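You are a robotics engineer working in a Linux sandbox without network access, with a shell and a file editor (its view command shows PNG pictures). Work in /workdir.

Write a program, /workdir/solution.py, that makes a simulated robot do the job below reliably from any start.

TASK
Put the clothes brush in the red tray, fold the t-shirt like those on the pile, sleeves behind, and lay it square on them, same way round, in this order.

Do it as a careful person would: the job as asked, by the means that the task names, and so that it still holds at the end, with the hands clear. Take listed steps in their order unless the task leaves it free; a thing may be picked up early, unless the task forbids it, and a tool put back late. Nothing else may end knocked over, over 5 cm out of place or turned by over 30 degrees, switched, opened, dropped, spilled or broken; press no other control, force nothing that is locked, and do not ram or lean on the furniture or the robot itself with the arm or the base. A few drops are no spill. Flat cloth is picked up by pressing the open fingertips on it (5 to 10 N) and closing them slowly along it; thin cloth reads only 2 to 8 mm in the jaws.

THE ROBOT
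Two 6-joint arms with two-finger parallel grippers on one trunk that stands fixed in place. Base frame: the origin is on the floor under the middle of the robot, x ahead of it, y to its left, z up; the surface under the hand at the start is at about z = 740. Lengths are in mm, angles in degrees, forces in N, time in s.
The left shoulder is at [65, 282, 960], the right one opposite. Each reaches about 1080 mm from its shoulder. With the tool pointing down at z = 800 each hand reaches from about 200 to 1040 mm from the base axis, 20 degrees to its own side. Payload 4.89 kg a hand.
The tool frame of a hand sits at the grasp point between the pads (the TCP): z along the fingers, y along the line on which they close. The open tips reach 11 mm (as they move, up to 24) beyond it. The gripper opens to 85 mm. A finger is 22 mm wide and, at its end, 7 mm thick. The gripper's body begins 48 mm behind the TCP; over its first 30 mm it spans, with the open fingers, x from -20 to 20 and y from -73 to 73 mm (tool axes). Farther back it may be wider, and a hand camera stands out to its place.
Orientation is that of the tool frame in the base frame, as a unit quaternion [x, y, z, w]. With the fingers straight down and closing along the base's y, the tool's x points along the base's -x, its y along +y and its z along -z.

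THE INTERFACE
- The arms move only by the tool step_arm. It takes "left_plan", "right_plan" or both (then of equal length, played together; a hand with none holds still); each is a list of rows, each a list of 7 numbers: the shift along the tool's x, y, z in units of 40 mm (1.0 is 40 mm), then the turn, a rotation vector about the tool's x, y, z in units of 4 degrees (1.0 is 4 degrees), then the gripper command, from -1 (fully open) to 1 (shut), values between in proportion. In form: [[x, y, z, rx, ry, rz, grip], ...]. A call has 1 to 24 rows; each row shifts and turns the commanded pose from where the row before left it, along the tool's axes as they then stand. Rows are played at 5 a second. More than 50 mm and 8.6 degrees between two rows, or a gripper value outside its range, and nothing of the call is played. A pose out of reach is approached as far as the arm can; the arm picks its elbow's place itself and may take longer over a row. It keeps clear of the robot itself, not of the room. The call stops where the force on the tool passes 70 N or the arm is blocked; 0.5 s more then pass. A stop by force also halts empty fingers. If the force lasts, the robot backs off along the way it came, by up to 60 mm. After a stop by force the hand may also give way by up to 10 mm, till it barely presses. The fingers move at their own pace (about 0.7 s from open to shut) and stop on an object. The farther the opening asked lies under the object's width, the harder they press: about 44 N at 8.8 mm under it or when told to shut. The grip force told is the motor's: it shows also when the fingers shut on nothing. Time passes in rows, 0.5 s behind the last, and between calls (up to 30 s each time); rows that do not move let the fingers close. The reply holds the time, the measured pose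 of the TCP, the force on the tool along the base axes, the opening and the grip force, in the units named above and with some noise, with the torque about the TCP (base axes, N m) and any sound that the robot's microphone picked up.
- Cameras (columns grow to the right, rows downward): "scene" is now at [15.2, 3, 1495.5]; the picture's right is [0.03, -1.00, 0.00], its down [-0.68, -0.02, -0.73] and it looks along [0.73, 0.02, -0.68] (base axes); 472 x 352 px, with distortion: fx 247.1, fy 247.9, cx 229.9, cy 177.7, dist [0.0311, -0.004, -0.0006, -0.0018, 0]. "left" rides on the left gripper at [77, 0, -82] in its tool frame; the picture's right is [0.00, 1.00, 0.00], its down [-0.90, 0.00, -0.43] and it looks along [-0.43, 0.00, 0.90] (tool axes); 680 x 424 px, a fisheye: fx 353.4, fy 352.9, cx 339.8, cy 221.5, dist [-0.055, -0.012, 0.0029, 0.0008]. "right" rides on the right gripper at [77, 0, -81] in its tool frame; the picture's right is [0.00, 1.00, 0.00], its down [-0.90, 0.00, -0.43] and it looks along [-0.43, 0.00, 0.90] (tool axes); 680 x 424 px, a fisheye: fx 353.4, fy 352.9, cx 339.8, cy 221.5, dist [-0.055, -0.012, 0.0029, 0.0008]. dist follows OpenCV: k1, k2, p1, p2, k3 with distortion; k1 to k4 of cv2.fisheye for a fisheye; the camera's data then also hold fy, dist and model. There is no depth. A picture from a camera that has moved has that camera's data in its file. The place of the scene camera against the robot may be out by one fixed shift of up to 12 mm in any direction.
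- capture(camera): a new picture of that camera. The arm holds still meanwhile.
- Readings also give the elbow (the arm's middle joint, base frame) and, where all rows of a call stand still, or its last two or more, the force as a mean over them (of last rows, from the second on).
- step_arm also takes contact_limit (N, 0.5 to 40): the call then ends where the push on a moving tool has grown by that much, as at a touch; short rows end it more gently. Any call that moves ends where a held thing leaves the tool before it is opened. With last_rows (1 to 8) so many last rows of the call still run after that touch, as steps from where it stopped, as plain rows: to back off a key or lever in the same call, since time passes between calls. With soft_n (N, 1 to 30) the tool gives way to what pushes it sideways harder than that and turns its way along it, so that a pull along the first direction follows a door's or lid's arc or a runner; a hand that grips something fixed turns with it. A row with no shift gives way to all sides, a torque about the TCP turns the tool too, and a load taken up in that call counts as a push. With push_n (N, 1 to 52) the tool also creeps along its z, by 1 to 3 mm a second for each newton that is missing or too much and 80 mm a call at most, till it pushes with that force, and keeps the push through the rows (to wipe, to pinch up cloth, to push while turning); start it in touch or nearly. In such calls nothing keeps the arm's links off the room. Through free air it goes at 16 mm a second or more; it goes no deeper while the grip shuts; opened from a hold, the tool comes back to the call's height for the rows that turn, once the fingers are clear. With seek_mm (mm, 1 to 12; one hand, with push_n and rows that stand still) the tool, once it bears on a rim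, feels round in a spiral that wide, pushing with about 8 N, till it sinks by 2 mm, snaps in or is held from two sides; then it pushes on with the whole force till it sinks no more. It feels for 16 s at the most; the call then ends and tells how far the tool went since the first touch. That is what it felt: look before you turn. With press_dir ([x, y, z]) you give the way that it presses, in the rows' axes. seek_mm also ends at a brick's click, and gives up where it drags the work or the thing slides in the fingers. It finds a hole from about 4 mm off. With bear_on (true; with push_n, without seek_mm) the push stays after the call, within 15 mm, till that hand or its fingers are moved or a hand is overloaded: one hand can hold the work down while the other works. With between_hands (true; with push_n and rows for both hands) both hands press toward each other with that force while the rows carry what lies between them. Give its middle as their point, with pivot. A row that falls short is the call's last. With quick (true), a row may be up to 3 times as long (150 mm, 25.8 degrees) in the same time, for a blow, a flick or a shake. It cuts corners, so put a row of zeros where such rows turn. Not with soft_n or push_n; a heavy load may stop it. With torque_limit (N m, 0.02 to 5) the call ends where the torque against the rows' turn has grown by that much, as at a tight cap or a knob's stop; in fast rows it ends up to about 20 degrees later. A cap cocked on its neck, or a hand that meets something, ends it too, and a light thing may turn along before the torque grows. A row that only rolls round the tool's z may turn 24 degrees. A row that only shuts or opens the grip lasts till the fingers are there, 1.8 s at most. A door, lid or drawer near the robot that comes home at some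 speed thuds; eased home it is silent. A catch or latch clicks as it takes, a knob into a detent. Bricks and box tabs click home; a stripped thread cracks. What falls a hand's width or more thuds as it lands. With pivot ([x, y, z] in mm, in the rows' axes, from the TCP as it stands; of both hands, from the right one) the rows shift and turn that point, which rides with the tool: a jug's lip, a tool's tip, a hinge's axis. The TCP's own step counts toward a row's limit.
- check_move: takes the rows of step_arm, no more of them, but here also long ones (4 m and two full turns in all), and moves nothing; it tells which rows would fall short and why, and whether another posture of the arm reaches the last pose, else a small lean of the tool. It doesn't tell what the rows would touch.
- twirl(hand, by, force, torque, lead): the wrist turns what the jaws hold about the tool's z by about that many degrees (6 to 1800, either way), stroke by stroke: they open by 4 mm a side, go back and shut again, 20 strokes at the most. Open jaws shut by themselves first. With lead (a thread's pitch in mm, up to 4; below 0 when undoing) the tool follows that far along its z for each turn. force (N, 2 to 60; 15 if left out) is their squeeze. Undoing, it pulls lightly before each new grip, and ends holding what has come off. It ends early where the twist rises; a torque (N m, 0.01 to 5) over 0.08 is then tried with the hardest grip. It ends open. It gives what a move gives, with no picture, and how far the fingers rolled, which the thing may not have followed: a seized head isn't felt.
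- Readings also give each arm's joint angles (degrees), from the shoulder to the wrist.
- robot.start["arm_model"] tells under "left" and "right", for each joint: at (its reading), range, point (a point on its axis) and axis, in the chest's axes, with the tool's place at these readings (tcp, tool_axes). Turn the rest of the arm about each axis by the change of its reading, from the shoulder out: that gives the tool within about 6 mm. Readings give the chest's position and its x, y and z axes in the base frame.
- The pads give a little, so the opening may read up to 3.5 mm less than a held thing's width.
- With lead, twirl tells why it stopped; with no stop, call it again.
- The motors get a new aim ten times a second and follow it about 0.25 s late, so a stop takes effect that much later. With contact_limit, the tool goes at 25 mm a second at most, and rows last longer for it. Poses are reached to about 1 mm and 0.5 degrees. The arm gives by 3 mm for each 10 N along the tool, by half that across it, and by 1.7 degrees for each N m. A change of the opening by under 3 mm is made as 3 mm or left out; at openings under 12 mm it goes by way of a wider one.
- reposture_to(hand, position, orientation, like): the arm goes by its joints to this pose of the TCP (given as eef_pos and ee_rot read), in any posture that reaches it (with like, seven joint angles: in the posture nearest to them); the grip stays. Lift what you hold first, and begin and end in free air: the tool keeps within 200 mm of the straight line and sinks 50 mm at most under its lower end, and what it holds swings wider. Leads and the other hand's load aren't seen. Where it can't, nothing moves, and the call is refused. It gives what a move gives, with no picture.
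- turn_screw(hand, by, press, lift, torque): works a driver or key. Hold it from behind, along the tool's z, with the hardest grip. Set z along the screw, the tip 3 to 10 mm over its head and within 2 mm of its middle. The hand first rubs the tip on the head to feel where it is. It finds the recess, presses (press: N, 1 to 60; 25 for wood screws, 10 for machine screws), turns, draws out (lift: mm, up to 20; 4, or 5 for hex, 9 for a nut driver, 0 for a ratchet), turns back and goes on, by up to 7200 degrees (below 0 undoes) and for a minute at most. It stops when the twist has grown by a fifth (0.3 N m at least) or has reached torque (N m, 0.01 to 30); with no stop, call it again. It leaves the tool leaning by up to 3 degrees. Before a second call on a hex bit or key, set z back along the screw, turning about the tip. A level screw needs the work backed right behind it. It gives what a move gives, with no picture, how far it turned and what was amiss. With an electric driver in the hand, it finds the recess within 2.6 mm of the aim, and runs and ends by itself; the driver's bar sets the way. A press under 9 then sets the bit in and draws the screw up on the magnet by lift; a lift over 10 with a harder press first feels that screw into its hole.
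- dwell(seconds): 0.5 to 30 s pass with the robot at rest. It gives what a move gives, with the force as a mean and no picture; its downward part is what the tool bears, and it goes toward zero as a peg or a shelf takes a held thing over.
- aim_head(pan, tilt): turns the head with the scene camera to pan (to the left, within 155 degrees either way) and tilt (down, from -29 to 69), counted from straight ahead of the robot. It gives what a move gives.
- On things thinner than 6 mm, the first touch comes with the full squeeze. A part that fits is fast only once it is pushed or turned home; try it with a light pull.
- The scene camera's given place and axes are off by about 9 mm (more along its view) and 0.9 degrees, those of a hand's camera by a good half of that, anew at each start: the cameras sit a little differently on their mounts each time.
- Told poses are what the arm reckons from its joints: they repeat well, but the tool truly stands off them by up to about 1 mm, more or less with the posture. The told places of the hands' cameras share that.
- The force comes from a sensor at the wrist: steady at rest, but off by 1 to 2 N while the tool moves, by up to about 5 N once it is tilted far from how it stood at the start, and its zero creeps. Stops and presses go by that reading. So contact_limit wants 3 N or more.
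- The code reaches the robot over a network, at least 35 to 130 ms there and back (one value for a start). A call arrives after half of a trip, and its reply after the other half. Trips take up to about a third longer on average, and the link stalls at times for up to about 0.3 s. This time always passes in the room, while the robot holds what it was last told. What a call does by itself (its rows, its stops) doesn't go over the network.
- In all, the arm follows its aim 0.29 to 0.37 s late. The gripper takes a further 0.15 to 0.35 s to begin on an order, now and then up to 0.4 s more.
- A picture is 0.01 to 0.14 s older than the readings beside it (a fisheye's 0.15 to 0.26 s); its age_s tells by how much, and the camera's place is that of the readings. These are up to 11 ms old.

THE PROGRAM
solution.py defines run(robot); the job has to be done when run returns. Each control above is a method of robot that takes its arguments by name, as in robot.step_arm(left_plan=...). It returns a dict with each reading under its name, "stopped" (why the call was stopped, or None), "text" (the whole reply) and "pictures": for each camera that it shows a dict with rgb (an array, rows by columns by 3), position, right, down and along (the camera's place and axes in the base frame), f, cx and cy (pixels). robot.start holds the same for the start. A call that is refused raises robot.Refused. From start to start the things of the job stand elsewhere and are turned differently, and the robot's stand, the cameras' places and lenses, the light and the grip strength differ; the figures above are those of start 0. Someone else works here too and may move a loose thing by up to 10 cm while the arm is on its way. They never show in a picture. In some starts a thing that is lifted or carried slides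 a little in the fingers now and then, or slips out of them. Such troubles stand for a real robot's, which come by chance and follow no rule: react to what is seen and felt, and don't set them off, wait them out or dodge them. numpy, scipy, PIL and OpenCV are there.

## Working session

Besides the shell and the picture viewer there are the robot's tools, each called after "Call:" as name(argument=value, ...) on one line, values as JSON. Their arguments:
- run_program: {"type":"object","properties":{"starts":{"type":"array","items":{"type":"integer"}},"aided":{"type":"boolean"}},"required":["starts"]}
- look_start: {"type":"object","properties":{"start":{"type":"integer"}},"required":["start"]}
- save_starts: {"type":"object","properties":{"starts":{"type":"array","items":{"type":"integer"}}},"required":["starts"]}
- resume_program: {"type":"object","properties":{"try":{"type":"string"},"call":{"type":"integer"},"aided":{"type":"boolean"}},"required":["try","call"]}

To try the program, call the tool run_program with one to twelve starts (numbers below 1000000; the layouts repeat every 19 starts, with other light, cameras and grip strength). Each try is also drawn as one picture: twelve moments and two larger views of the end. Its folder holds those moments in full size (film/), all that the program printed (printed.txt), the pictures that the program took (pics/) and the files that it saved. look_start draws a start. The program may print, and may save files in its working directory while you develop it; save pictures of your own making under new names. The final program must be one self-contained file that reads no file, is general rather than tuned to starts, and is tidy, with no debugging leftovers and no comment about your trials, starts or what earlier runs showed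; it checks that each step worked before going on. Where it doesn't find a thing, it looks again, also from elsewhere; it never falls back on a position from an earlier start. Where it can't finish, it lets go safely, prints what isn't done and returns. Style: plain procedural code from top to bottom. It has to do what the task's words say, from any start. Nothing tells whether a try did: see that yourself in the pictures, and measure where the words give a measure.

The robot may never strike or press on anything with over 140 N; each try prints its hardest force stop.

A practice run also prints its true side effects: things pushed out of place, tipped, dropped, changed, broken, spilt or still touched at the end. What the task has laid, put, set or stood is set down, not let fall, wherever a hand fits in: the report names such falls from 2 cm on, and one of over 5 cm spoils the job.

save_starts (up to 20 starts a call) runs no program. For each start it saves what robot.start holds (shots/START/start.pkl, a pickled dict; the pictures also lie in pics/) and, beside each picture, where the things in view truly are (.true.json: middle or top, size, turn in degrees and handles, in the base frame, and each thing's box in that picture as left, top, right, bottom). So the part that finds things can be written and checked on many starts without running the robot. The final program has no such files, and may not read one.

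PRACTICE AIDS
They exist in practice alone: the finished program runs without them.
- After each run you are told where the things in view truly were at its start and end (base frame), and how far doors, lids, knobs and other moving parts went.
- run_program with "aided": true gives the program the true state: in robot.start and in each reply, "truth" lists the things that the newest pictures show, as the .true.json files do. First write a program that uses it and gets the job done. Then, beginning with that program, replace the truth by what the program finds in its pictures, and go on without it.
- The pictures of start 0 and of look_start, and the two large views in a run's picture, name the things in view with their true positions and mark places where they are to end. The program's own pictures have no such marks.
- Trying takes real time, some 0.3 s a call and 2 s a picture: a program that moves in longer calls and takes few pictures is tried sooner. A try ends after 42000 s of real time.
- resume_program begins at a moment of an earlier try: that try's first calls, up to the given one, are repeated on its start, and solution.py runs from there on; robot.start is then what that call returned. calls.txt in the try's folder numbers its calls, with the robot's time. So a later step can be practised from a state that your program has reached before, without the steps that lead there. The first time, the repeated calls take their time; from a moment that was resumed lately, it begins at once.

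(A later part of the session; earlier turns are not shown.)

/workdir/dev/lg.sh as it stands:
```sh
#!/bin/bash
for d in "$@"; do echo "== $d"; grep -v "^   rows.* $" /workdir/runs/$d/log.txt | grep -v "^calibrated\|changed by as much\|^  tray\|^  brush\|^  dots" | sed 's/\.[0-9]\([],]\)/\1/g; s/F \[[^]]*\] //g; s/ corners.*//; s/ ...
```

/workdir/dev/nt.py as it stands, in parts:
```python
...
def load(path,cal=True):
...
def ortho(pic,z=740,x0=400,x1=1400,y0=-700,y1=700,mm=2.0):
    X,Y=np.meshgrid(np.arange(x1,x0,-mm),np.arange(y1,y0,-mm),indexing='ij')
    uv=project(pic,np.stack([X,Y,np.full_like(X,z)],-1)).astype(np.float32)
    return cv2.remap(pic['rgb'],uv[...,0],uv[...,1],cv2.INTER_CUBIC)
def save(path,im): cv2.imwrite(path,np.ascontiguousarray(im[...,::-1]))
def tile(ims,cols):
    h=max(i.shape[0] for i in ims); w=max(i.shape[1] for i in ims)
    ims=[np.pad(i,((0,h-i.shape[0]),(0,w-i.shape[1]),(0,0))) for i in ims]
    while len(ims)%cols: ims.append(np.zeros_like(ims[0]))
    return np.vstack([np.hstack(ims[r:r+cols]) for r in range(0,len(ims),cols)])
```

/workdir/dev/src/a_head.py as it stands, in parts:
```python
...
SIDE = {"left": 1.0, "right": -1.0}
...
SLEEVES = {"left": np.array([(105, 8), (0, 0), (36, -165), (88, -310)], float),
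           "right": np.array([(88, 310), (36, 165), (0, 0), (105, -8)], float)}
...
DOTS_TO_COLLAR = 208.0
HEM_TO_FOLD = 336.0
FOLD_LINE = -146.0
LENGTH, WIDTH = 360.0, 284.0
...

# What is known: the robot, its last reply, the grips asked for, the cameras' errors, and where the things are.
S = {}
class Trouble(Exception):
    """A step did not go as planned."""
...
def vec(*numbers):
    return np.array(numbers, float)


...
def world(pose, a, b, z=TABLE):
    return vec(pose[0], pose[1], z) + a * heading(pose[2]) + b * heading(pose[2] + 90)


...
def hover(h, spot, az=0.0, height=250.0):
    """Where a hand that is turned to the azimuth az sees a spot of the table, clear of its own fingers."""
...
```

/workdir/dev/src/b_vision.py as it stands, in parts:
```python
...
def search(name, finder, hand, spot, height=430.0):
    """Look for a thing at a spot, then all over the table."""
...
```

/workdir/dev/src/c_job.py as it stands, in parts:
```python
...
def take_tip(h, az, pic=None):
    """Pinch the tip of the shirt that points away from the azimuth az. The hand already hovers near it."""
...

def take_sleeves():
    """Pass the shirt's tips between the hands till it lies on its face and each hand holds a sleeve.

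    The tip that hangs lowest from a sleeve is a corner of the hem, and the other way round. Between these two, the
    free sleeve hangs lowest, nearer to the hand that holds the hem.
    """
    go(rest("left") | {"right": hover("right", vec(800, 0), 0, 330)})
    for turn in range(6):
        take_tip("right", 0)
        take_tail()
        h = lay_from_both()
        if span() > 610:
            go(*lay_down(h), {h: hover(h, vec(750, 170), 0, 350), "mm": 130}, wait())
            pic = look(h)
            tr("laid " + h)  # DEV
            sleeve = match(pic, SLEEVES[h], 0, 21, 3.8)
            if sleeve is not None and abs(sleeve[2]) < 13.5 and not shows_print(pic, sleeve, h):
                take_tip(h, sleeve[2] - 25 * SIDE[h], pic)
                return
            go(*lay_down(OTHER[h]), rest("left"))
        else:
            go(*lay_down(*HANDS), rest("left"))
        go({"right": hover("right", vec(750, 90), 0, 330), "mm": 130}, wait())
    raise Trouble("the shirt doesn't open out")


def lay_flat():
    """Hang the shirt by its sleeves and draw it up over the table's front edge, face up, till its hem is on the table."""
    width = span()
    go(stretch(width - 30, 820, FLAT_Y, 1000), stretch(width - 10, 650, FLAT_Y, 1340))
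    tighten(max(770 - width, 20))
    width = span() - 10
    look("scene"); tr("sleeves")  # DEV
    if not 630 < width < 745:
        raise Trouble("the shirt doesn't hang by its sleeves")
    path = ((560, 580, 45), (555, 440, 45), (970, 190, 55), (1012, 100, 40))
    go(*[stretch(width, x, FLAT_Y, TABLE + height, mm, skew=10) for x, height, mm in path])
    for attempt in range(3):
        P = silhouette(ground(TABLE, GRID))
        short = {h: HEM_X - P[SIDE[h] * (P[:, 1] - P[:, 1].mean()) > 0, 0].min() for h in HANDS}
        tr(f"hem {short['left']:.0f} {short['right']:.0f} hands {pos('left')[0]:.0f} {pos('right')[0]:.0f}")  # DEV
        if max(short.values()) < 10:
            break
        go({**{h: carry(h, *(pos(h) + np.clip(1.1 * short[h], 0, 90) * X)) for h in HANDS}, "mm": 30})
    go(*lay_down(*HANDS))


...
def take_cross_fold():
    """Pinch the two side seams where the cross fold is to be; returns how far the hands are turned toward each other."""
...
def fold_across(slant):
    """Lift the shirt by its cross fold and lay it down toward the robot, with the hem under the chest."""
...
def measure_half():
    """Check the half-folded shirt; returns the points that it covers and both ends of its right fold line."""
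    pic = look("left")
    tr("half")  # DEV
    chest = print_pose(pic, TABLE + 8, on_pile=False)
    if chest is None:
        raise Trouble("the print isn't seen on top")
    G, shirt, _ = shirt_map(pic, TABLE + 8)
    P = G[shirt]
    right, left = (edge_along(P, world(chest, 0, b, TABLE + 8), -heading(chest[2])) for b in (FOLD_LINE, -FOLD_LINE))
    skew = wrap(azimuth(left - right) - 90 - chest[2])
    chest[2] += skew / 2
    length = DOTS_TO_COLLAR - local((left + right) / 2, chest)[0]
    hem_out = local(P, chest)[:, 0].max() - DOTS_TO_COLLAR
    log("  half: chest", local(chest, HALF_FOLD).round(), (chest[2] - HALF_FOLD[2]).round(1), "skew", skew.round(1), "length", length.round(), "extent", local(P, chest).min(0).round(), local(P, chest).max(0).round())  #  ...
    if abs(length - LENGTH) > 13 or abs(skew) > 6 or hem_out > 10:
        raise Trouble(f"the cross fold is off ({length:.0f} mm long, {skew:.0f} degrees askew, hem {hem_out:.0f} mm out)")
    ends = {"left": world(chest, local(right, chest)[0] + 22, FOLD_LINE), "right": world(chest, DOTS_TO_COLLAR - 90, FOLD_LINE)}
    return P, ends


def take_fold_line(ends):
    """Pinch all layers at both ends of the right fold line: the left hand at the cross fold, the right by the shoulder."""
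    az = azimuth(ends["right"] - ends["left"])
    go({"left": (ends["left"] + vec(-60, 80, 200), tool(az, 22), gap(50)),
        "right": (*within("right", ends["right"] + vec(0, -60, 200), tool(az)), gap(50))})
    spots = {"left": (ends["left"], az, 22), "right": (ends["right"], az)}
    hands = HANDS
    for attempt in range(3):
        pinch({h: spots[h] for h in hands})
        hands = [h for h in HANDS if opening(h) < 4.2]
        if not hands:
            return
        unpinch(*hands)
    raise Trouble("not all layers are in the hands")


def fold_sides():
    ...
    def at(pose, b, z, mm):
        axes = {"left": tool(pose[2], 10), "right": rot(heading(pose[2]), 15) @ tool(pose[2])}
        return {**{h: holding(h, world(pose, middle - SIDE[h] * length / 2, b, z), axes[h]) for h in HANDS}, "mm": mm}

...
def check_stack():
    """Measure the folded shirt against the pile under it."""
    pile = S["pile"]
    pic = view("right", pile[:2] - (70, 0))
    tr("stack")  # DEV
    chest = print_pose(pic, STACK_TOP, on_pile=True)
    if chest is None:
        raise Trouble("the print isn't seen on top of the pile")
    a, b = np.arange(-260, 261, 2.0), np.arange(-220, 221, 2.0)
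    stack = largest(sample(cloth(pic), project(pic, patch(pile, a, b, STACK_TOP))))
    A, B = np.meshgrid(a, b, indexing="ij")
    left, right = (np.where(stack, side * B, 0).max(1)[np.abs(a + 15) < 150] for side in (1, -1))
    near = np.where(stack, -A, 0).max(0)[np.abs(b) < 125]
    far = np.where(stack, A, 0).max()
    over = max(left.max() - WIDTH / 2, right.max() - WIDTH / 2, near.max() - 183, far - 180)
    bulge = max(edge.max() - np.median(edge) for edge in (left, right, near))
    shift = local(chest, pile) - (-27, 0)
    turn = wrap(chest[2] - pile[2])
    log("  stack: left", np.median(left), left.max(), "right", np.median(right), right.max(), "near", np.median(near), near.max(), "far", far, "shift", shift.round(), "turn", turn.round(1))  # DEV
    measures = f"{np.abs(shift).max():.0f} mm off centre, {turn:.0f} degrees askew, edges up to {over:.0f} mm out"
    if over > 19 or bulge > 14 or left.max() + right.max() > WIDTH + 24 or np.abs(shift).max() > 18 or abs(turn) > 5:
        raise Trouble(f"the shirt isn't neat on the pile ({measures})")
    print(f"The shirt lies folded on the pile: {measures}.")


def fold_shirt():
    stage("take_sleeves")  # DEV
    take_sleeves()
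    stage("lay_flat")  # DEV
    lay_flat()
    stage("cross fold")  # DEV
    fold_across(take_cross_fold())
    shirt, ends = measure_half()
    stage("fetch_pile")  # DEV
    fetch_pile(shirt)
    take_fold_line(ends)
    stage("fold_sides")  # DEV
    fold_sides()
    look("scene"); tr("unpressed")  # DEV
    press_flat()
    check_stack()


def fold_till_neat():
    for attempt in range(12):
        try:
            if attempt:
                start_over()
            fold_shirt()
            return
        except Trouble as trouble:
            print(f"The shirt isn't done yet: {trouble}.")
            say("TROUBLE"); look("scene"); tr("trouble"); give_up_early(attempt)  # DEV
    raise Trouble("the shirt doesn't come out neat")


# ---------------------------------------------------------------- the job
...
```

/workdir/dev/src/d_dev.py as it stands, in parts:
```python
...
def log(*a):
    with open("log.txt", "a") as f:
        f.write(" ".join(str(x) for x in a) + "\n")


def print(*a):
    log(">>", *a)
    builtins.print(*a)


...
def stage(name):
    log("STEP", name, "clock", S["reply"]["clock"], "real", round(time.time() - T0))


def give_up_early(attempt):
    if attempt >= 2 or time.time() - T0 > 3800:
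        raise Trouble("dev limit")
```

Call:
run_program(starts=[102,38,40,41,46,50], aided=true)

```text
start 102: the program ran to its end; ended at 710 s after 326 calls; force stops 0; side effects: none; picture: runs/038_start102/film.png
truly, at the start (base frame, mm): clothes brush middle [889.0, -403.0, 795.0], turned -70.0 degrees; tee caddy top [831.0, 446.0, 744.0], turned -75.0 degrees; teal t-shirt middle [847.0, -29.0, 784.0], its own corners (two of the hem, then the upper outer ends) [[855.0, -122.0, 743.0], [829.0, -18.0, 742.0], [972.0, -109.0, 752.0], [788.0, -97.0, 741.0]], the middle of its top edge [879.0, 81.0, 744.0], 12% lying open; face cloth middle [638.0, -803.0, 743.0], its own corners [[740.0, -681.0, 744.0], [523.0, -698.0, 743.0], [539.0, -917.0, 743.0], [756.0, -900.0, 743.0]], 100% lying open; brush cap middle [520.0, -960.0, 779.0], turned 180.0 degrees; brush cap middle [465.0, -990.0, 779.0], turned 180.0 degrees
truly, at the end (base frame, mm): clothes brush middle [827.0, 467.0, 760.0], turned -76.0 degrees; tee caddy top [831.0, 443.0, 744.0], turned -75.0 degrees; teal t-shirt middle [880.0, -423.0, 788.0], its own corners (two of the hem, then the upper outer ends) [[1000.0, -366.0, 781.0], [1027.0, -479.0, 784.0], [933.0, -360.0, 789.0], [956.0, -455.0, 780.0]], the middle of its top edge [1065.0, -408.0, 781.0], 31% lying open; red tray middle [831.0, 443.0, 757.0], turned -75.0 degrees
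The shirt isn't done yet: the cross fold is off (374 mm long, 2 degrees askew, hem -6 mm out).
The shirt lies folded on the pile: 5 mm off centre, -2 degrees askew, edges up to 6 mm out.
Done.

start 38: the program ran to its end; ended at 564 s after 276 calls; force stops 0; side effects: none; picture: runs/038_start38/film.png
truly, at the start (base frame, mm): clothes brush middle [912.0, -353.0, 795.0], turned -80.0 degrees; tee caddy top [804.0, 438.0, 744.0], turned -97.0 degrees; teal t-shirt middle [847.0, -29.0, 784.0], its own corners (two of the hem, then the upper outer ends) [[855.0, -122.0, 743.0], [829.0, -18.0, 742.0], [972.0, -109.0, 752.0], [788.0, -97.0, 741.0]], the middle of its top edge [879.0, 81.0, 744.0], 12% lying open; folded teal t-shirt middle [922.0, -371.0, 769.0], turned -94.0 degrees; folded teal t-shirt middle [916.0, -365.0, 750.0], turned -96.0 degrees
truly, at the end (base frame, mm): clothes brush middle [812.0, 462.0, 763.0], turned -96.0 degrees; tee caddy top [805.0, 439.0, 749.0], turned -96.0 degrees; teal t-shirt middle [780.0, 199.0, 749.0], its own corners (two of the hem, then the upper outer ends) [[916.0, 394.0, 747.0], [895.0, -33.0, 750.0], [823.0, -22.0, 753.0], [875.0, 357.0, 747.0]], the middle of its top edge [976.0, 185.0, 742.0], 46% lying open; red tray middle [805.0, 440.0, 763.0], turned -96.0 degrees
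Looking for the brush again: the brush isn't in the hand.
The shirt isn't done yet: the shirt isn't neat on the pile (2 mm off centre, -5 degrees askew, edges up to 6 mm out).
The shirt isn't done yet: the cross fold is off (375 mm long, 2 degrees askew, hem -3 mm out).
Giving up: dev limit.
Not done: the shirt isn't neatly folded on the pile.

start 40: the program ran to its end; ended at 382 s after 191 calls; force stops 0; side effects: none; picture: runs/038_start40/film.png
truly, at the start (base frame, mm): clothes brush middle [912.0, -307.0, 795.0], turned -80.0 degrees; tee caddy top [822.0, 452.0, 744.0], turned -73.0 degrees; teal t-shirt middle [893.0, -12.0, 784.0], its own corners (two of the hem, then the upper outer ends) [[885.0, 82.0, 743.0], [911.0, -23.0, 742.0], [767.0, 68.0, 752.0], [952.0, 57.0, 741.0]], the middle of its top edge [861.0, -121.0, 744.0], 12% lying open; red tray middle [822.0, 452.0, 757.0], turned -73.0 degrees; folded teal t-shirt middle [922.0, -326.0, 769.0], turned -94.0 degrees; folded teal t-shirt middle [916.0, -320.0, 750.0], turned -97.0 degrees
truly, at the end (base frame, mm): clothes brush middle [820.0, 468.0, 760.0], turned -71.0 degrees; tee caddy top [823.0, 451.0, 744.0], turned -72.0 degrees; teal t-shirt middle [778.0, 213.0, 756.0], its own corners (two of the hem, then the upper outer ends) [[913.0, 425.0, 750.0], [880.0, -7.0, 751.0], [808.0, -25.0, 742.0], [872.0, 395.0, 767.0]], the middle of its top edge [931.0, 181.0, 743.0], 35% lying open; red tray middle [823.0, 451.0, 757.0], turned -72.0 degrees
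The shirt isn't done yet: the shirt doesn't hang by its sleeves.
The shirt isn't done yet: the cross fold is off (374 mm long, 1 degrees askew, hem -2 mm out).
The shirt isn't done yet: the hold is lost.
Giving up: dev limit.
Not done: the shirt isn't neatly folded on the pile.

start 41: the program ran to its end; ended at 530 s after 254 calls; force stops 0; side effects: none; picture: runs/038_start41/film.png
truly, at the start (base frame, mm): clothes brush middle [892.0, -370.0, 795.0], turned -89.0 degrees; tee caddy top [839.0, 438.0, 744.0], turned -101.0 degrees; teal t-shirt middle [893.0, -12.0, 784.0], its own corners (two of the hem, then the upper outer ends) [[885.0, 82.0, 743.0], [911.0, -23.0, 742.0], [767.0, 68.0, 752.0], [952.0, 57.0, 741.0]], the middle of its top edge [861.0, -121.0, 744.0], 12% lying open; face cloth middle [638.0, -803.0, 743.0], its own corners [[740.0, -681.0, 744.0], [523.0, -698.0, 743.0], [539.0, -917.0, 743.0], [756.0, -900.0, 743.0]], 100% lying open; brush cap middle [520.0, -960.0, 779.0], turned 180.0 degrees; brush cap middle [465.0, -990.0, 779.0], turned 180.0 degrees; settled polish bottle middle [520.0, -960.0, 765.0], turned 180.0 degrees; red tray middle [839.0, 438.0, 757.0], turned -101.0 degrees; settled polish bottle middle [465.0, -990.0, 765.0], turned 180.0 degrees
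truly, at the end (base frame, mm): clothes brush middle [845.0, 462.0, 760.0], turned -101.0 degrees; tee caddy top [839.0, 435.0, 744.0], turned -100.0 degrees; teal t-shirt middle [881.0, -382.0, 789.0], its own corners (two of the hem, then the upper outer ends) [[1022.0, -376.0, 781.0], [1007.0, -458.0, 781.0], [938.0, -341.0, 789.0], [928.0, -446.0, 780.0]], the middle of its top edge [1056.0, -424.0, 781.0], 29% lying open; red tray middle [839.0, 435.0, 757.0], turned -100.0 degrees
The shirt lies folded on the pile: 1 mm off centre, -2 degrees askew, edges up to 6 mm out.
Done.

start 46: the program ran to its end; ended at 542 s after 264 calls; force stops 0; side effects: none; picture: runs/038_start46/film.png
truly, at the start (base frame, mm): clothes brush middle [851.0, -322.0, 795.0], turned -75.0 degrees; tee caddy top [790.0, 441.0, 744.0], turned -114.0 degrees; teal t-shirt middle [893.0, -12.0, 784.0], its own corners (two of the hem, then the upper outer ends) [[885.0, 82.0, 743.0], [911.0, -22.0, 742.0], [767.0, 69.0, 752.0], [952.0, 57.0, 741.0]], the middle of its top edge [861.0, -121.0, 744.0], 12% lying open; red tray middle [790.0, 441.0, 757.0], turned -114.0 degrees
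truly, at the end (base frame, mm): clothes brush middle [803.0, 453.0, 760.0], turned -118.0 degrees; tee caddy top [787.0, 444.0, 744.0], turned -114.0 degrees; teal t-shirt middle [862.0, 142.0, 773.0], its own corners (two of the hem, then the upper outer ends) [[868.0, 88.0, 752.0], [747.0, 92.0, 742.0], [712.0, 266.0, 752.0], [910.0, 52.0, 771.0]], the middle of its top edge [824.0, 97.0, 816.0], 19% lying open; red tray middle [787.0, 444.0, 757.0], turned -114.0 degrees
The shirt isn't done yet: the cross fold is off (377 mm long, -1 degrees askew, hem -3 mm out).
The shirt isn't done yet: the shirt doesn't hang by its sleeves.
Giving up: dev limit.
Not done: the shirt isn't neatly folded on the pile.

start 50: the program ran to its end; ended at 388 s after 192 calls; force stops 0; side effects: none; picture: runs/038_start50/film.png
truly, at the start (base frame, mm): clothes brush middle [909.0, -356.0, 795.0], turned -61.0 degrees; tee caddy top [786.0, 422.0, 744.0], turned -99.0 degrees; teal t-shirt middle [893.0, -12.0, 784.0], its own corners (two of the hem, then the upper outer ends) [[885.0, 82.0, 743.0], [911.0, -23.0, 742.0], [767.0, 68.0, 752.0], [952.0, 57.0, 741.0]], the middle of its top edge [861.0, -121.0, 744.0], 12% lying open; face cloth middle [638.0, -803.0, 743.0], its own corners [[740.0, -681.0, 744.0], [523.0, -698.0, 743.0], [539.0, -917.0, 743.0], [756.0, -900.0, 743.0]], 100% lying open; brush cap middle [520.0, -960.0, 779.0], turned 180.0 degrees; brush cap middle [465.0, -990.0, 779.0], turned 180.0 degrees; settled polish bottle middle [520.0, -960.0, 765.0], turned 180.0 degrees; settled polish bottle middle [465.0, -990.0, 765.0], turned 180.0 degrees
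truly, at the end (base frame, mm): clothes brush middle [788.0, 449.0, 760.0], turned -99.0 degrees; tee caddy top [785.0, 420.0, 744.0], turned -98.0 degrees; teal t-shirt middle [904.0, -374.0, 789.0], its own corners (two of the hem, then the upper outer ends) [[1025.0, -340.0, 781.0], [1034.0, -403.0, 783.0], [946.0, -319.0, 799.0], [970.0, -394.0, 780.0]], the middle of its top edge [1084.0, -318.0, 781.0], 30% lying open; red tray middle [785.0, 420.0, 757.0], turned -98.0 degrees
The shirt lies folded on the pile: 4 mm off centre, -3 degrees askew, edges up to 11 mm out.
Done.
```

```bash
cd /workdir/dev; cat > turns.py <<'E'
import sys,re,glob,numpy as np
N=['H1','H2','S1','S2','N']
def pts(l):
    m=re.search(r'S2 (\[\[.*?\]\]) neck (\[.*?\])',l); return np.array(eval(m[1])+[eval(m[2])],float)
def who(P,p):
    d=np.linalg.norm(P-p,axis=1); return '+'.join(f'{N[i]}:{d[i]:.0f}' for i in np.argsort(d)[:2] if d[i]<110 or i==d.argmin())
for pat in sys.argv[1:]:
  for run in sorted(glob.glob(f'/workdir/runs/{pat}')):
    out=[f'== {run[14:]}']; taut=''
    for l in open(run+'/log.txt'):
        w=l.split()
        if l.startswith('[taut'): taut=w[1][:-1]
        if l.startswith('calibrated scene'): out.append(l.strip()[11:])
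        if 'truth hang' in l:
            P=pts(l); L=w[2]; out.append(f'\n  hang {L if L!="H1" else ""} ({1570-P[:,2].min():.0f} {N[P[:,2].argmin()]})')
        if 'truth diagonal' in l:
            P=pts(l); s=float(w[2]); out.append(f'R {who(P,[660,200-s/2,1356])} L {who(P,[660,200+s/2,1356])} span {s:.0f} side {w[4]}')
        if l.startswith('  match'): out.append('rms'+w[-1]+'/'+l[l.index('[')+1:l.index(']')].split()[2])
        if 'truth sleeves' in l: P=pts(l); out.append(f'\n    SLEEVES {taut} R {who(P,[650,130-float(taut)/2,1316])} L {who(P,[650,130+float(taut)/2,1316])}')
        if 'truth hem' in l: P=pts(l); out.append(f'[short {w[2]} {w[3]} at {w[5]} {w[6]} true {P[0,0]:.0f}/{P[0,2]-740:.0f} {P[1,0]:.0f}/{P[1,2]-740:.0f}]')
        if 'truth flat' in l: P=pts(l); out.append(f'hem {P[0,0]:.0f} {P[1,0]:.0f}')
        if 'half:' in l: out.append('half '+re.search(r'skew (\S+)',l)[1]+' '+re.search(r'length (\d+)',l)[1])
        if 'stack:' in l: out.append('\n  '+l.strip())
        if l.startswith('>>'): out.append('\n  '+l.strip()[:90])
    print(*out)
E
python3 turns.py '038_*'
```

```text
== 038_start102 scene [ 0.    0.    0.   -0.36 -0.24 -0.12] 
  hang 431 (352 H2) R N:264 L H2:27 span 333 side -121 
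  hang 647 (497 H1) R S2:11+S1:26 L H2:216 span 571 side -60 
  hang 736 (650 H2) R N:107 L H2:29 span 580 side -72 
  hang 780 (751 H1) R S1:13 L H1:36 span 748 side 108 rms2.5/-4.64 
    SLEEVES 710 R S1:15 L S2:15 [short 78 66 at 1023 1000 true 589/-49 591/-36] [short -24 -24 at 1108 1072 true 655/2 657/4] rms0.9/-1.95 rms0.8/1.59 hem 660 657 half 2.2 374 
  >> The shirt isn't done yet: the cross fold is off (374 mm long, 2 degrees askew, hem -6 m 
  hang 383 (383 S1) R S2:240 L S1:12 span 351 side -114 
  hang 722 (614 S2) R H2:9 L N:152 span 658 side 23 rms5.0/-12.14 
  hang 780 (748 H1) R S1:22 L H1:32 span 729 side 86 rms4.8/26.99 
  hang 780 (791 S2) R H2:24 L N:141 span 697 side -115 rms3.3/-15.18 
  hang 780 (736 S1) R H1:19 L N:29+S1:96 span 711 side -78 rms5.4/11.41 
  hang 780 (734 S2) R H2:14 L S2:28 span 722 side -88 rms2.0/-0.63 
    SLEEVES 679 R S1:18 L S2:31 [short 87 93 at 1020 1001 true 589/-62 589/-63] [short -15 -12 at 1111 1091 true 655/2 650/15] rms1.0/-5.29 rms1.7/-0.87 hem 659 650 half 0.4 367 
  stack: left 142.0 146.0 right 144.0 148.0 near 184.0 188.0 far 166.0 shift [ 5. -4.] turn -1.9 
  >> The shirt lies folded on the pile: 5 mm off centre, -2 degrees askew, edges up to 6 mm  
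  >> Done.
== 038_start38 
  >> Looking for the brush again: the brush isn't in the hand. scene [ 0.    0.    0.   -1.26 -0.73 -0.45] 
  hang 458 (387 S1) R N:309 L H2:22 span 354 side -123 
  hang 780 (742 H1) R S1:14 L H1:35 span 736 side 117 rms2.7/-5.13 
    SLEEVES 723 R S1:17 L S2:17 [short 72 69 at 1022 1000 true 596/-52 595/-24] [short -15 -18 at 1101 1076 true 645/2 666/3] rms1.0/-2.36 rms1.3/3.26 hem 658 663 half 1.7 354 
  stack: left 138.0 142.0 right 144.0 148.0 near 180.0 182.0 far 162.0 shift [1. 2.] turn -5.1 
  >> The shirt isn't done yet: the shirt isn't neat on the pile (2 mm off centre, -5 degrees 
  hang 736 (634 H2) R N:137 L H2:64 span 686 side -29 rms3.0/-29.12 
  hang 780 (721 N) R H1:88 L N:23 span 682 side -91 rms3.1/-20.84 
  hang 780 (695 S2) R H2:87 L S2:31 span 667 side -68 rms2.8/-2.64 
    SLEEVES 688 R S1:14 L S2:31 [short 78 96 at 1022 1004 true 590/-50 589/-59] [short -21 -15 at 1108 1093 true 661/2 650/2] rms0.8/-4.03 rms1.1/-0.18 hem 667 650 half 1.5 375 
  >> The shirt isn't done yet: the cross fold is off (375 mm long, 2 degrees askew, hem -3 m 
  >> Giving up: dev limit. 
  >> Not done: the shirt isn't neatly folded on the pile.
== 038_start40 scene [ 0.    0.    0.   -0.56  0.91 -0.17] 
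  hang 780 (737 H1) R S1:19 L H1:35 span 707 side 99 
  hang 776 (677 S2) R H2:40 L S2:68 span 654 side -100 rms2.3/-3.02 
    SLEEVES 624 R S1:16 L S2:63 
  >> The shirt isn't done yet: the shirt doesn't hang by its sleeves. 
  hang 607 (611 S1) R H1:85 L S1:32 span 593 side -79 
  hang 780 (733 S2) R H2:25 L S2:43 span 674 side -53 rms2.2/-2.35 
    SLEEVES 650 R S1:17 L S2:43 [short 66 81 at 1021 1001 true 594/6 590/-50] [short -27 -6 at 1093 1090 true 682/8 643/7] rms0.8/-5.06 rms1.0/-3.11 hem 682 648 half 1.2 374 
  >> The shirt isn't done yet: the cross fold is off (374 mm long, 1 degrees askew, hem -2 m 
  >> The shirt isn't done yet: the hold is lost. 
  >> Giving up: dev limit. 
  >> Not done: the shirt isn't neatly folded on the pile.
== 038_start41 scene [0.   0.   0.   0.03 0.97 0.07] 
  hang 780 (712 H1) R S1:22 L H1:39 span 721 side 99 
  hang 749 (584 S2) R H2:116 L S2:23 span 606 side -186 
  hang 780 (752 H1) R S1:20 L H1:32+S2:88 span 733 side 181 rms5.2/-14.97 
  hang 773 (709 H1) R N:54 L H1:33 span 699 side 184 rms4.6/3.55 
  hang 780 (760 S2) R H2:62 L S2:131 span 666 side -93 rms3.9/-5.99 
  hang 654 (507 S2) R H1:20+S1:43 L S2:47 span 528 side -266 
  hang 780 (742 S2) R H2:32 L S2:32 span 731 side -133 rms1.8/2.23 
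    SLEEVES 707 R S1:20 L S2:31 [short 87 93 at 1020 1002 true 589/-59 593/-71] [short -15 -12 at 1109 1091 true 655/2 643/9] rms0.8/-4.92 rms1.0/-1.52 hem 664 643 half 2.0 361 
  stack: left 138.0 140.0 right 144.0 148.0 near 182.0 184.0 far 160.0 shift [-1.  1.] turn -1.9 
  >> The shirt lies folded on the pile: 1 mm off centre, -2 degrees askew, edges up to 6 mm  
  >> Done.
== 038_start46 scene [0.   0.   0.   0.18 0.   0.06] 
  hang 780 (764 H1) R S1:18 L H1:18 span 703 side 120 
  hang 746 (594 S1) R H1:161 L N:17 span 643 side 103 rms5.1/-8.58 
  hang 780 (749 H2) R S2:33 L H2:21 span 713 side 113 rms2.1/-0.97 
  hang 780 (770 H1) R S1:24 L H1:35 span 740 side 126 rms2.2/-5.21 
    SLEEVES 696 R S1:22 L S2:14 [short 87 84 at 1023 1003 true 585/-60 588/-51] [short -21 -21 at 1113 1093 true 652/2 660/7] rms1.1/-0.67 rms0.8/3.67 hem 651 663 half -1.0 377 
  >> The shirt isn't done yet: the cross fold is off (377 mm long, -1 degrees askew, hem -3  
  hang 342 (345 S1) R S2:208 L H2:42 span 322 side -67 
  hang 617 (507 S1) R H1:15 L S1:36 span 492 side -146 
  hang 692 (590 S1) R S2:242 L S1:15 span 547 side -71 
  hang 770 (680 H2) R N:50 L H2:29 span 679 side 160 rms5.2/6.28 
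  hang 729 (677 S1) R H1:62 L S1:33 span 672 side -105 rms2.2/0.89 
    SLEEVES 618 R S2:16 L S1:31 
  >> The shirt isn't done yet: the shirt doesn't hang by its sleeves. 
  >> Giving up: dev limit. 
  >> Not done: the shirt isn't neatly folded on the pile.
== 038_start50 scene [ 0.    0.    0.    0.93 -1.17  0.29] 
  hang 736 (711 H1) R S1:15 L H1:42 span 693 side 117 
  hang 780 (633 S2) R H2:132 L N:56 span 653 side 113 rms4.9/28.79 
  hang 780 (788 H1) R S1:28 L H1:41 span 686 side 110 rms2.2/-7.11 
    SLEEVES 702 R S1:21 L S2:21 [short 84 96 at 1020 1000 true 592/-65 591/-75] [short -9 -9 at 1110 1089 true 645/2 640/5] rms0.9/-1.44 rms1.0/2.21 hem 644 645 half -0.4 366 
  stack: left 144.0 148.0 right 144.0 148.0 near 188.0 194.0 far 172.0 shift [4. 1.] turn -2.7 
  >> The shirt lies folded on the pile: 4 mm off centre, -3 degrees askew, edges up to 11 mm 
  >> Done.
```

```bash
cd /workdir/dev; for s in 102 38 41 50 46; do ls /workdir/runs/038_start$s/pics/*.png | xargs -n1 basename | sed 's/.png//; s/_left/L/; s/_right/R/; s/_scene/S/' | tail -n +22| tr '\n' ' '; echo; echo; done; ./lg.sh 038_start40 | tail -22 | cut -c1-220; grep -h "half:\|dots" /workdir/runs/038_start{38,41,50,102}/log.txt
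```

```text
065S 067L 076L 079R 081R 086S 088L 094S 099R 104S 106L 111S 116R 121S 123L 128S 132R 137S 139L 144S 147L 153S 155S 157S 160L 161R 167S 171L 172S 177R 185R 187R 192S 194L 198S 202R 206S 208L 212S 215L 218R 222S 224L 228S 231L 234R 239S 241L 245S 248R 251R 255S 257L 261S 264R 267R 271S 273L 277S 280R 285S 287S 289S 292L 293R 298S 302L 305R 310R 317S 323S 331R 343R 346L 353L 356L 360S 

062L 074L 077S 079L 088L 090R 093R 098S 100L 106S 111R 116S 118L 123S 126L 133S 135S 137S 140L 141R 147S 151L 155R 160R 167S 174S 183R 184S 189R 192L 196R 199L 202R 205L 209R 218R 223R 225R 230S 232L 236S 239R 242R 247S 249L 253S 256R 259R 263S 265L 269S 272R 277S 279S 281S 284L 285R 290S 294L 295S 301L 308L 313S 

066S 068L 077L 079R 080R 086S 088L 094S 099R 108R 110R 115S 117L 122S 127R 131S 133L 138S 141L 145R 149S 151L 156S 159L 163R 167S 169L 173S 176R 179R 184S 186L 190S 194R 199S 201L 205S 208R 214S 216S 218S 221L 222R 227S 231L 234R 240R 246S 252S 261R 273R 276L 283L 285L 289S 

064S 066L 075L 077R 078R 084S 086L 092S 097R 106R 111S 113L 118S 121L 125R 130S 132L 137S 140L 146S 148S 150S 153L 154R 160S 164L 168R 173R 180S 187S 196R 208R 212L 219L 221L 226S 

064S 066L 075L 077R 078R 084S 086L 092S 097R 106R 111S 113L 118S 121L 125R 130S 132L 137S 140L 144R 149S 151L 156S 159L 165S 167S 169S 172L 173R 179S 183L 184S 189R 197R 199R 204S 206L 210S 214R 218S 220L 224S 228R 232S 234L 238S 242R 246S 248L 252S 255L 258R 262S 264L 268S 271R 276S 277S 285L 293L 297S 

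 T flat [[682,426,747],[648,-57,747],[1113,-184,753],[1137,484,747]] neck [1013,165,746] open 0.73 top 788.0
 pinch {left: (([1015, 390, 740]),-54),right: (([986,-46]),46)}
[pinched] clock 311.0 | l [1011,393,767] o 4.1 | r [982,-49,767] o 3.7 
 T across [[945,424,855],[941,-13,842],[975,-31,930],[1040,455,954]] neck [1027,219,841] open 0.12 top 1180.0
 T half [[931,442,742],[892,-19,749],[823,-28,741],[872,488,746]] neck [974,203,742] open 0.52 top 778.0
 half: chest [139. 1] -1.2 skew 1.2 length 374.0 extent [-172. -294] [206. 298]
>> The shirt isnt done yet: the cross fold is off (374 mm long,1 degrees askew,hem -2 mm out).
[TROUBLE] clock 325.7 | l [759,175,1140] o 85.3 | r [560,-478,1082] o 85.3 
 T trouble [[931,442,742],[892,-19,749],[823,-28,741],[872,488,746]] neck [974,203,742] open 0.52 top 778.0
 pinch {right: (([754,125,744]),38)}
[pinched] clock 348.0 | l [560,520,1079] o 85.3 | r [753,125,768] o 6.5 
 rows 21 quick True clock 349.9 miss 382 stopped in row 5 (right hand): the held thing left the tool; the commanded pose is now the measured one
>> The shirt isnt done yet: the hold is lost.
[TROUBLE] clock 349.9 | l [560,520,1079] o 85.3 | r [737,135,1191] o 0.0 stopped in row 5 (right hand): the held thing left the tool; the commanded po
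 T trouble [[927,440,742],[880,-7,751],[808,-25,742],[858,484,747]] neck [930,182,743] open 0.4 top 836.0
>> Giving up: dev limit.
STEP clear_hands clock 349.9 real 3475
STEP return_pile clock 359.1 real 3481
STEP return_tray clock 359.1 real 3481
STEP clear_hands clock 373.8 real 3527
 T end [[913,425,750],[880,-7,751],[808,-25,742],[872,395,767]] neck [931,181,743] open 0.35 top 836.0
>> Not done: the shirt isnt neatly folded on the pile.
  dots 5 (773+204j) scale 1.03 error 1.1
  half: chest [129. -12.] -0.4 skew 1.7 length 354.0 extent [-153. -294.] [207. 287.]
  dots 5 (706-242j) scale 0.98 error 1.4
  dots 5 (783+209j) scale 1.03 error 0.7
  half: chest [139.  -6.] -0.8 skew 1.5 length 375.0 extent [-174. -282.] [205. 286.]
  dots 5 (779+213j) scale 1.02 error 1.9
  half: chest [135.  -3.] 0.2 skew 2.0 length 361.0 extent [-158. -281.] [201. 300.]
  dots 5 (703-208j) scale 1.01 error 0.6
  dots 5 (788+207j) scale 1.02 error 1.1
  half: chest [143.  -8.] 1.3 skew -0.4 length 366.0 extent [-161. -290.] [206. 278.]
  dots 5 (710-285j) scale 0.97 error 1.9
  dots 5 (789+208j) scale 1.01 error 1.0
  half: chest [145.  -7.] 1.1 skew 2.2 length 374.0 extent [-170. -278.] [202. 281.]
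  dots 5 (785+221j) scale 1.02 error 1.4
  half: chest [140.   6.] -0.5 skew 0.4 length 367.0 extent [-161. -299.] [200. 277.]
  dots 5 (709-257j) scale 0.99 error 0.5
```

```bash
cd /workdir/dev; python3 stack.py 038_start38:183:790 038_start41:261:790 038_start50:196:790 038_start102:331:790 038_start41:273:790 038_start50:208:790; python3 - <<'E'
import cv2,numpy as np
from nt import *
a=cv2.imread('/workdir/v/a.png')[...,::-1]; a=cv2.resize(a,None,fx=0.8,fy=0.8,interpolation=cv2.INTER_AREA)
b=tile([cv2.resize(ortho(load(k),744,590,1060,-240,640,1.7),(533,285)) for k in ('038_start46:271','038_start38:151')],2)
save('/workdir/v/a.png',np.vstack([a[:,:1066],b[:,:1066]]))
E
```

```text
(no output)
```

View /workdir/v/a.png

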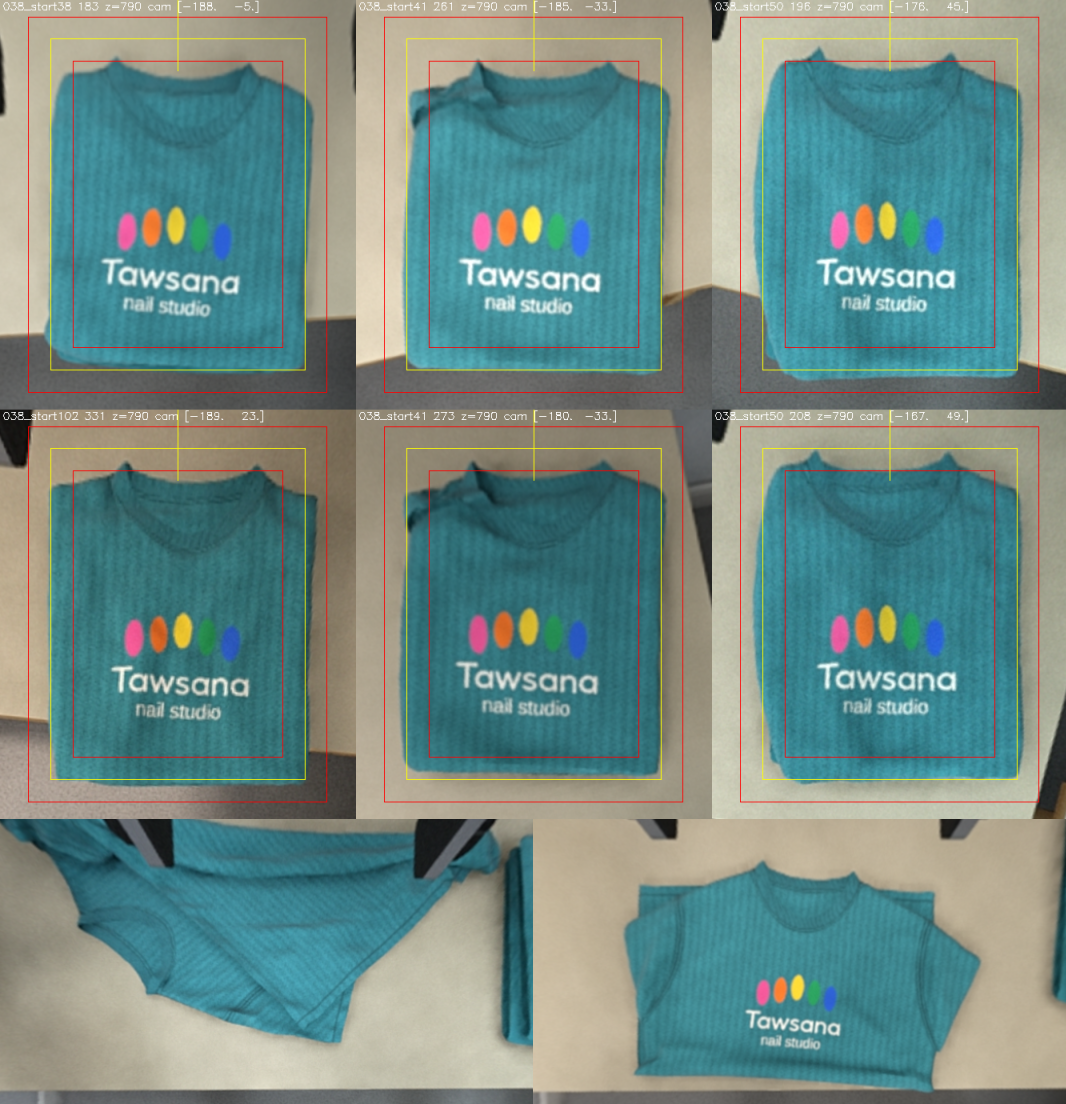

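```bash
cd /workdir/dev; cp -r src /tmp/src_038; python3 - <<'E'
def sub(p,pairs):
    s=open(p).read()
    for a,b in pairs:
        if isinstance(a,tuple):
            a=s[s.index(a[0]):s.index(a[1])]
        assert s.count(a)==1,a
        s=s.replace(a,b)
    open(p,'w').write(s)
sub('src/a_head.py',[('HEM_TO_FOLD = 336.0','HEM_TO_FOLD = 339.0'),
('''# What is known''','''# No new attempt at the shirt is begun after so many seconds.
PATIENCE = 2400.0

# What is known''')])
sub('src/c_job.py',[
('def take_sleeves():','def take_sleeves(az):'),
('''    The tip that hangs lowest from a sleeve is a corner of the hem, and the other way round. Between these two, the
    free sleeve hangs lowest, nearer to the hand that holds the hem.
''','''    The first tip is the one that points away from the azimuth az. The tip that hangs lowest from a sleeve is a corner
    of the hem, and the other way round. Between these two the free sleeve hangs lowest, nearer to the hem's corner.
'''),
('''hover("right", vec(800, 0), 0, 330)})
    for turn in range(6):
        take_tip("right", 0)
''','''hover("right", vec(800, 0), az, 330)})
    for turn in range(8):
        take_tip("right", 0 if turn else az)
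'''),
('if not 630 < width < 745','if not 610 < width < 745'),
('(970, 190, 55), (1012, 100, 40)','(985, 190, 55), (1028, 100, 40)'),
('np.clip(1.1 * short[h], 0, 90)','np.clip(0.8 * short[h], 0, 80)'),
('''    """Check the half-folded shirt; returns the points that it covers and both ends of its right fold line."""''',
 '''    """The points that the half-folded shirt covers and both ends of its right fold line; None if the fold is off."""'''),
('''    if abs(length - LENGTH) > 13 or abs(skew) > 6 or hem_out > 10:
        raise Trouble(f"the cross fold is off ({length:.0f} mm long, {skew:.0f} degrees askew, hem {hem_out:.0f} mm out)")
''','''    if abs(length - LENGTH) > 12 or abs(skew) > 6 or hem_out > 10:
        print(f"The cross fold is off: {length:.0f} mm long, {skew:.0f} degrees askew, hem {hem_out:.0f} mm out.")
        return None
'''),
('''def take_fold_line(ends):''','''def fold_in_half():
    """Open the shirt out and fold it across; if the fold is off, begin again at the sleeve on the right."""
    for az in (0, 90, 90):
        stage("take_sleeves")  # DEV
        take_sleeves(az)
        stage("lay_flat")  # DEV
        lay_flat()
        stage("cross fold")  # DEV
        fold_across(take_cross_fold())
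        half = measure_half()
        if half is not None:
            return half
        give_up_early(0)  # DEV
    raise Trouble("the cross fold doesn't come out right")


def take_fold_line(ends):'''),
(('''    stage("take_sleeves")  # DEV
    take_sleeves()''','''    stage("fetch_pile")'''),'''    shirt, ends = fold_in_half()
'''),
('world(pose, middle - SIDE[h] * length / 2, b, z)','world(pose, middle - SIDE[h] * length / 2, b - 3 * SIDE[h], z)'),
('abs(turn) > 5:','abs(turn) > 6:'),
('''give_up_early(attempt)  # DEV
''','''give_up_early(attempt)  # DEV
        if S["reply"]["clock"] > PATIENCE:
            break
'''),
])
E
python3 - <<'E'
s=open('/workdir/dev/src/c_job.py').read()
i=s.index('def fold_shirt'); print(s[i:i+1300])
E
cat > x5.py <<'E'

real_measure_half = measure_half


def measure_half():
    half = real_measure_half()
    if "forced" not in S and S["truth_first"] > 870:
        S["forced"] = True
        print("forced refold")
        return None
    return half


real_survey = survey


def survey():
    S["truth_first"] = [t for t in S["reply"]["truth"] if t["name"] == "teal t-shirt"][0]["centre"][0]
    real_survey()
E
./exp.sh x5.py
```

```text
def fold_shirt():
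    shirt, ends = fold_in_half()
    stage("fetch_pile")  # DEV
    fetch_pile(shirt)
    take_fold_line(ends)
    stage("fold_sides")  # DEV
    fold_sides()
    look("scene"); tr("unpressed")  # DEV
    press_flat()
    check_stack()


def fold_till_neat():
    for attempt in range(12):
        try:
            if attempt:
                start_over()
            fold_shirt()
            return
        except Trouble as trouble:
            print(f"The shirt isn't done yet: {trouble}.")
            say("TROUBLE"); look("scene"); tr("trouble"); give_up_early(attempt)  # DEV
        if S["reply"]["clock"] > PATIENCE:
            break
    raise Trouble("the shirt doesn't come out neat")


# ---------------------------------------------------------------- the job

def clear_hands():
    """Put down what the hands still hold, and take them out of the way."""
    holder = free_hands()
    if holder:
        heap(holder)


def check_brush():
    if not see_tray():
        brush_to_tray()


def run(robot):
    S.clear()
    S.update(robot=robot, reply=robot.start, grip={h: OPEN for h in HANDS}, mount={})
    undone = ["the brush isn't in the tray", "the shirt isn't neatly folded on the pile"]
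    try:
        survey()
        brush_to_tray()
        undone.pop(0)
   
undefined set() unused []
```

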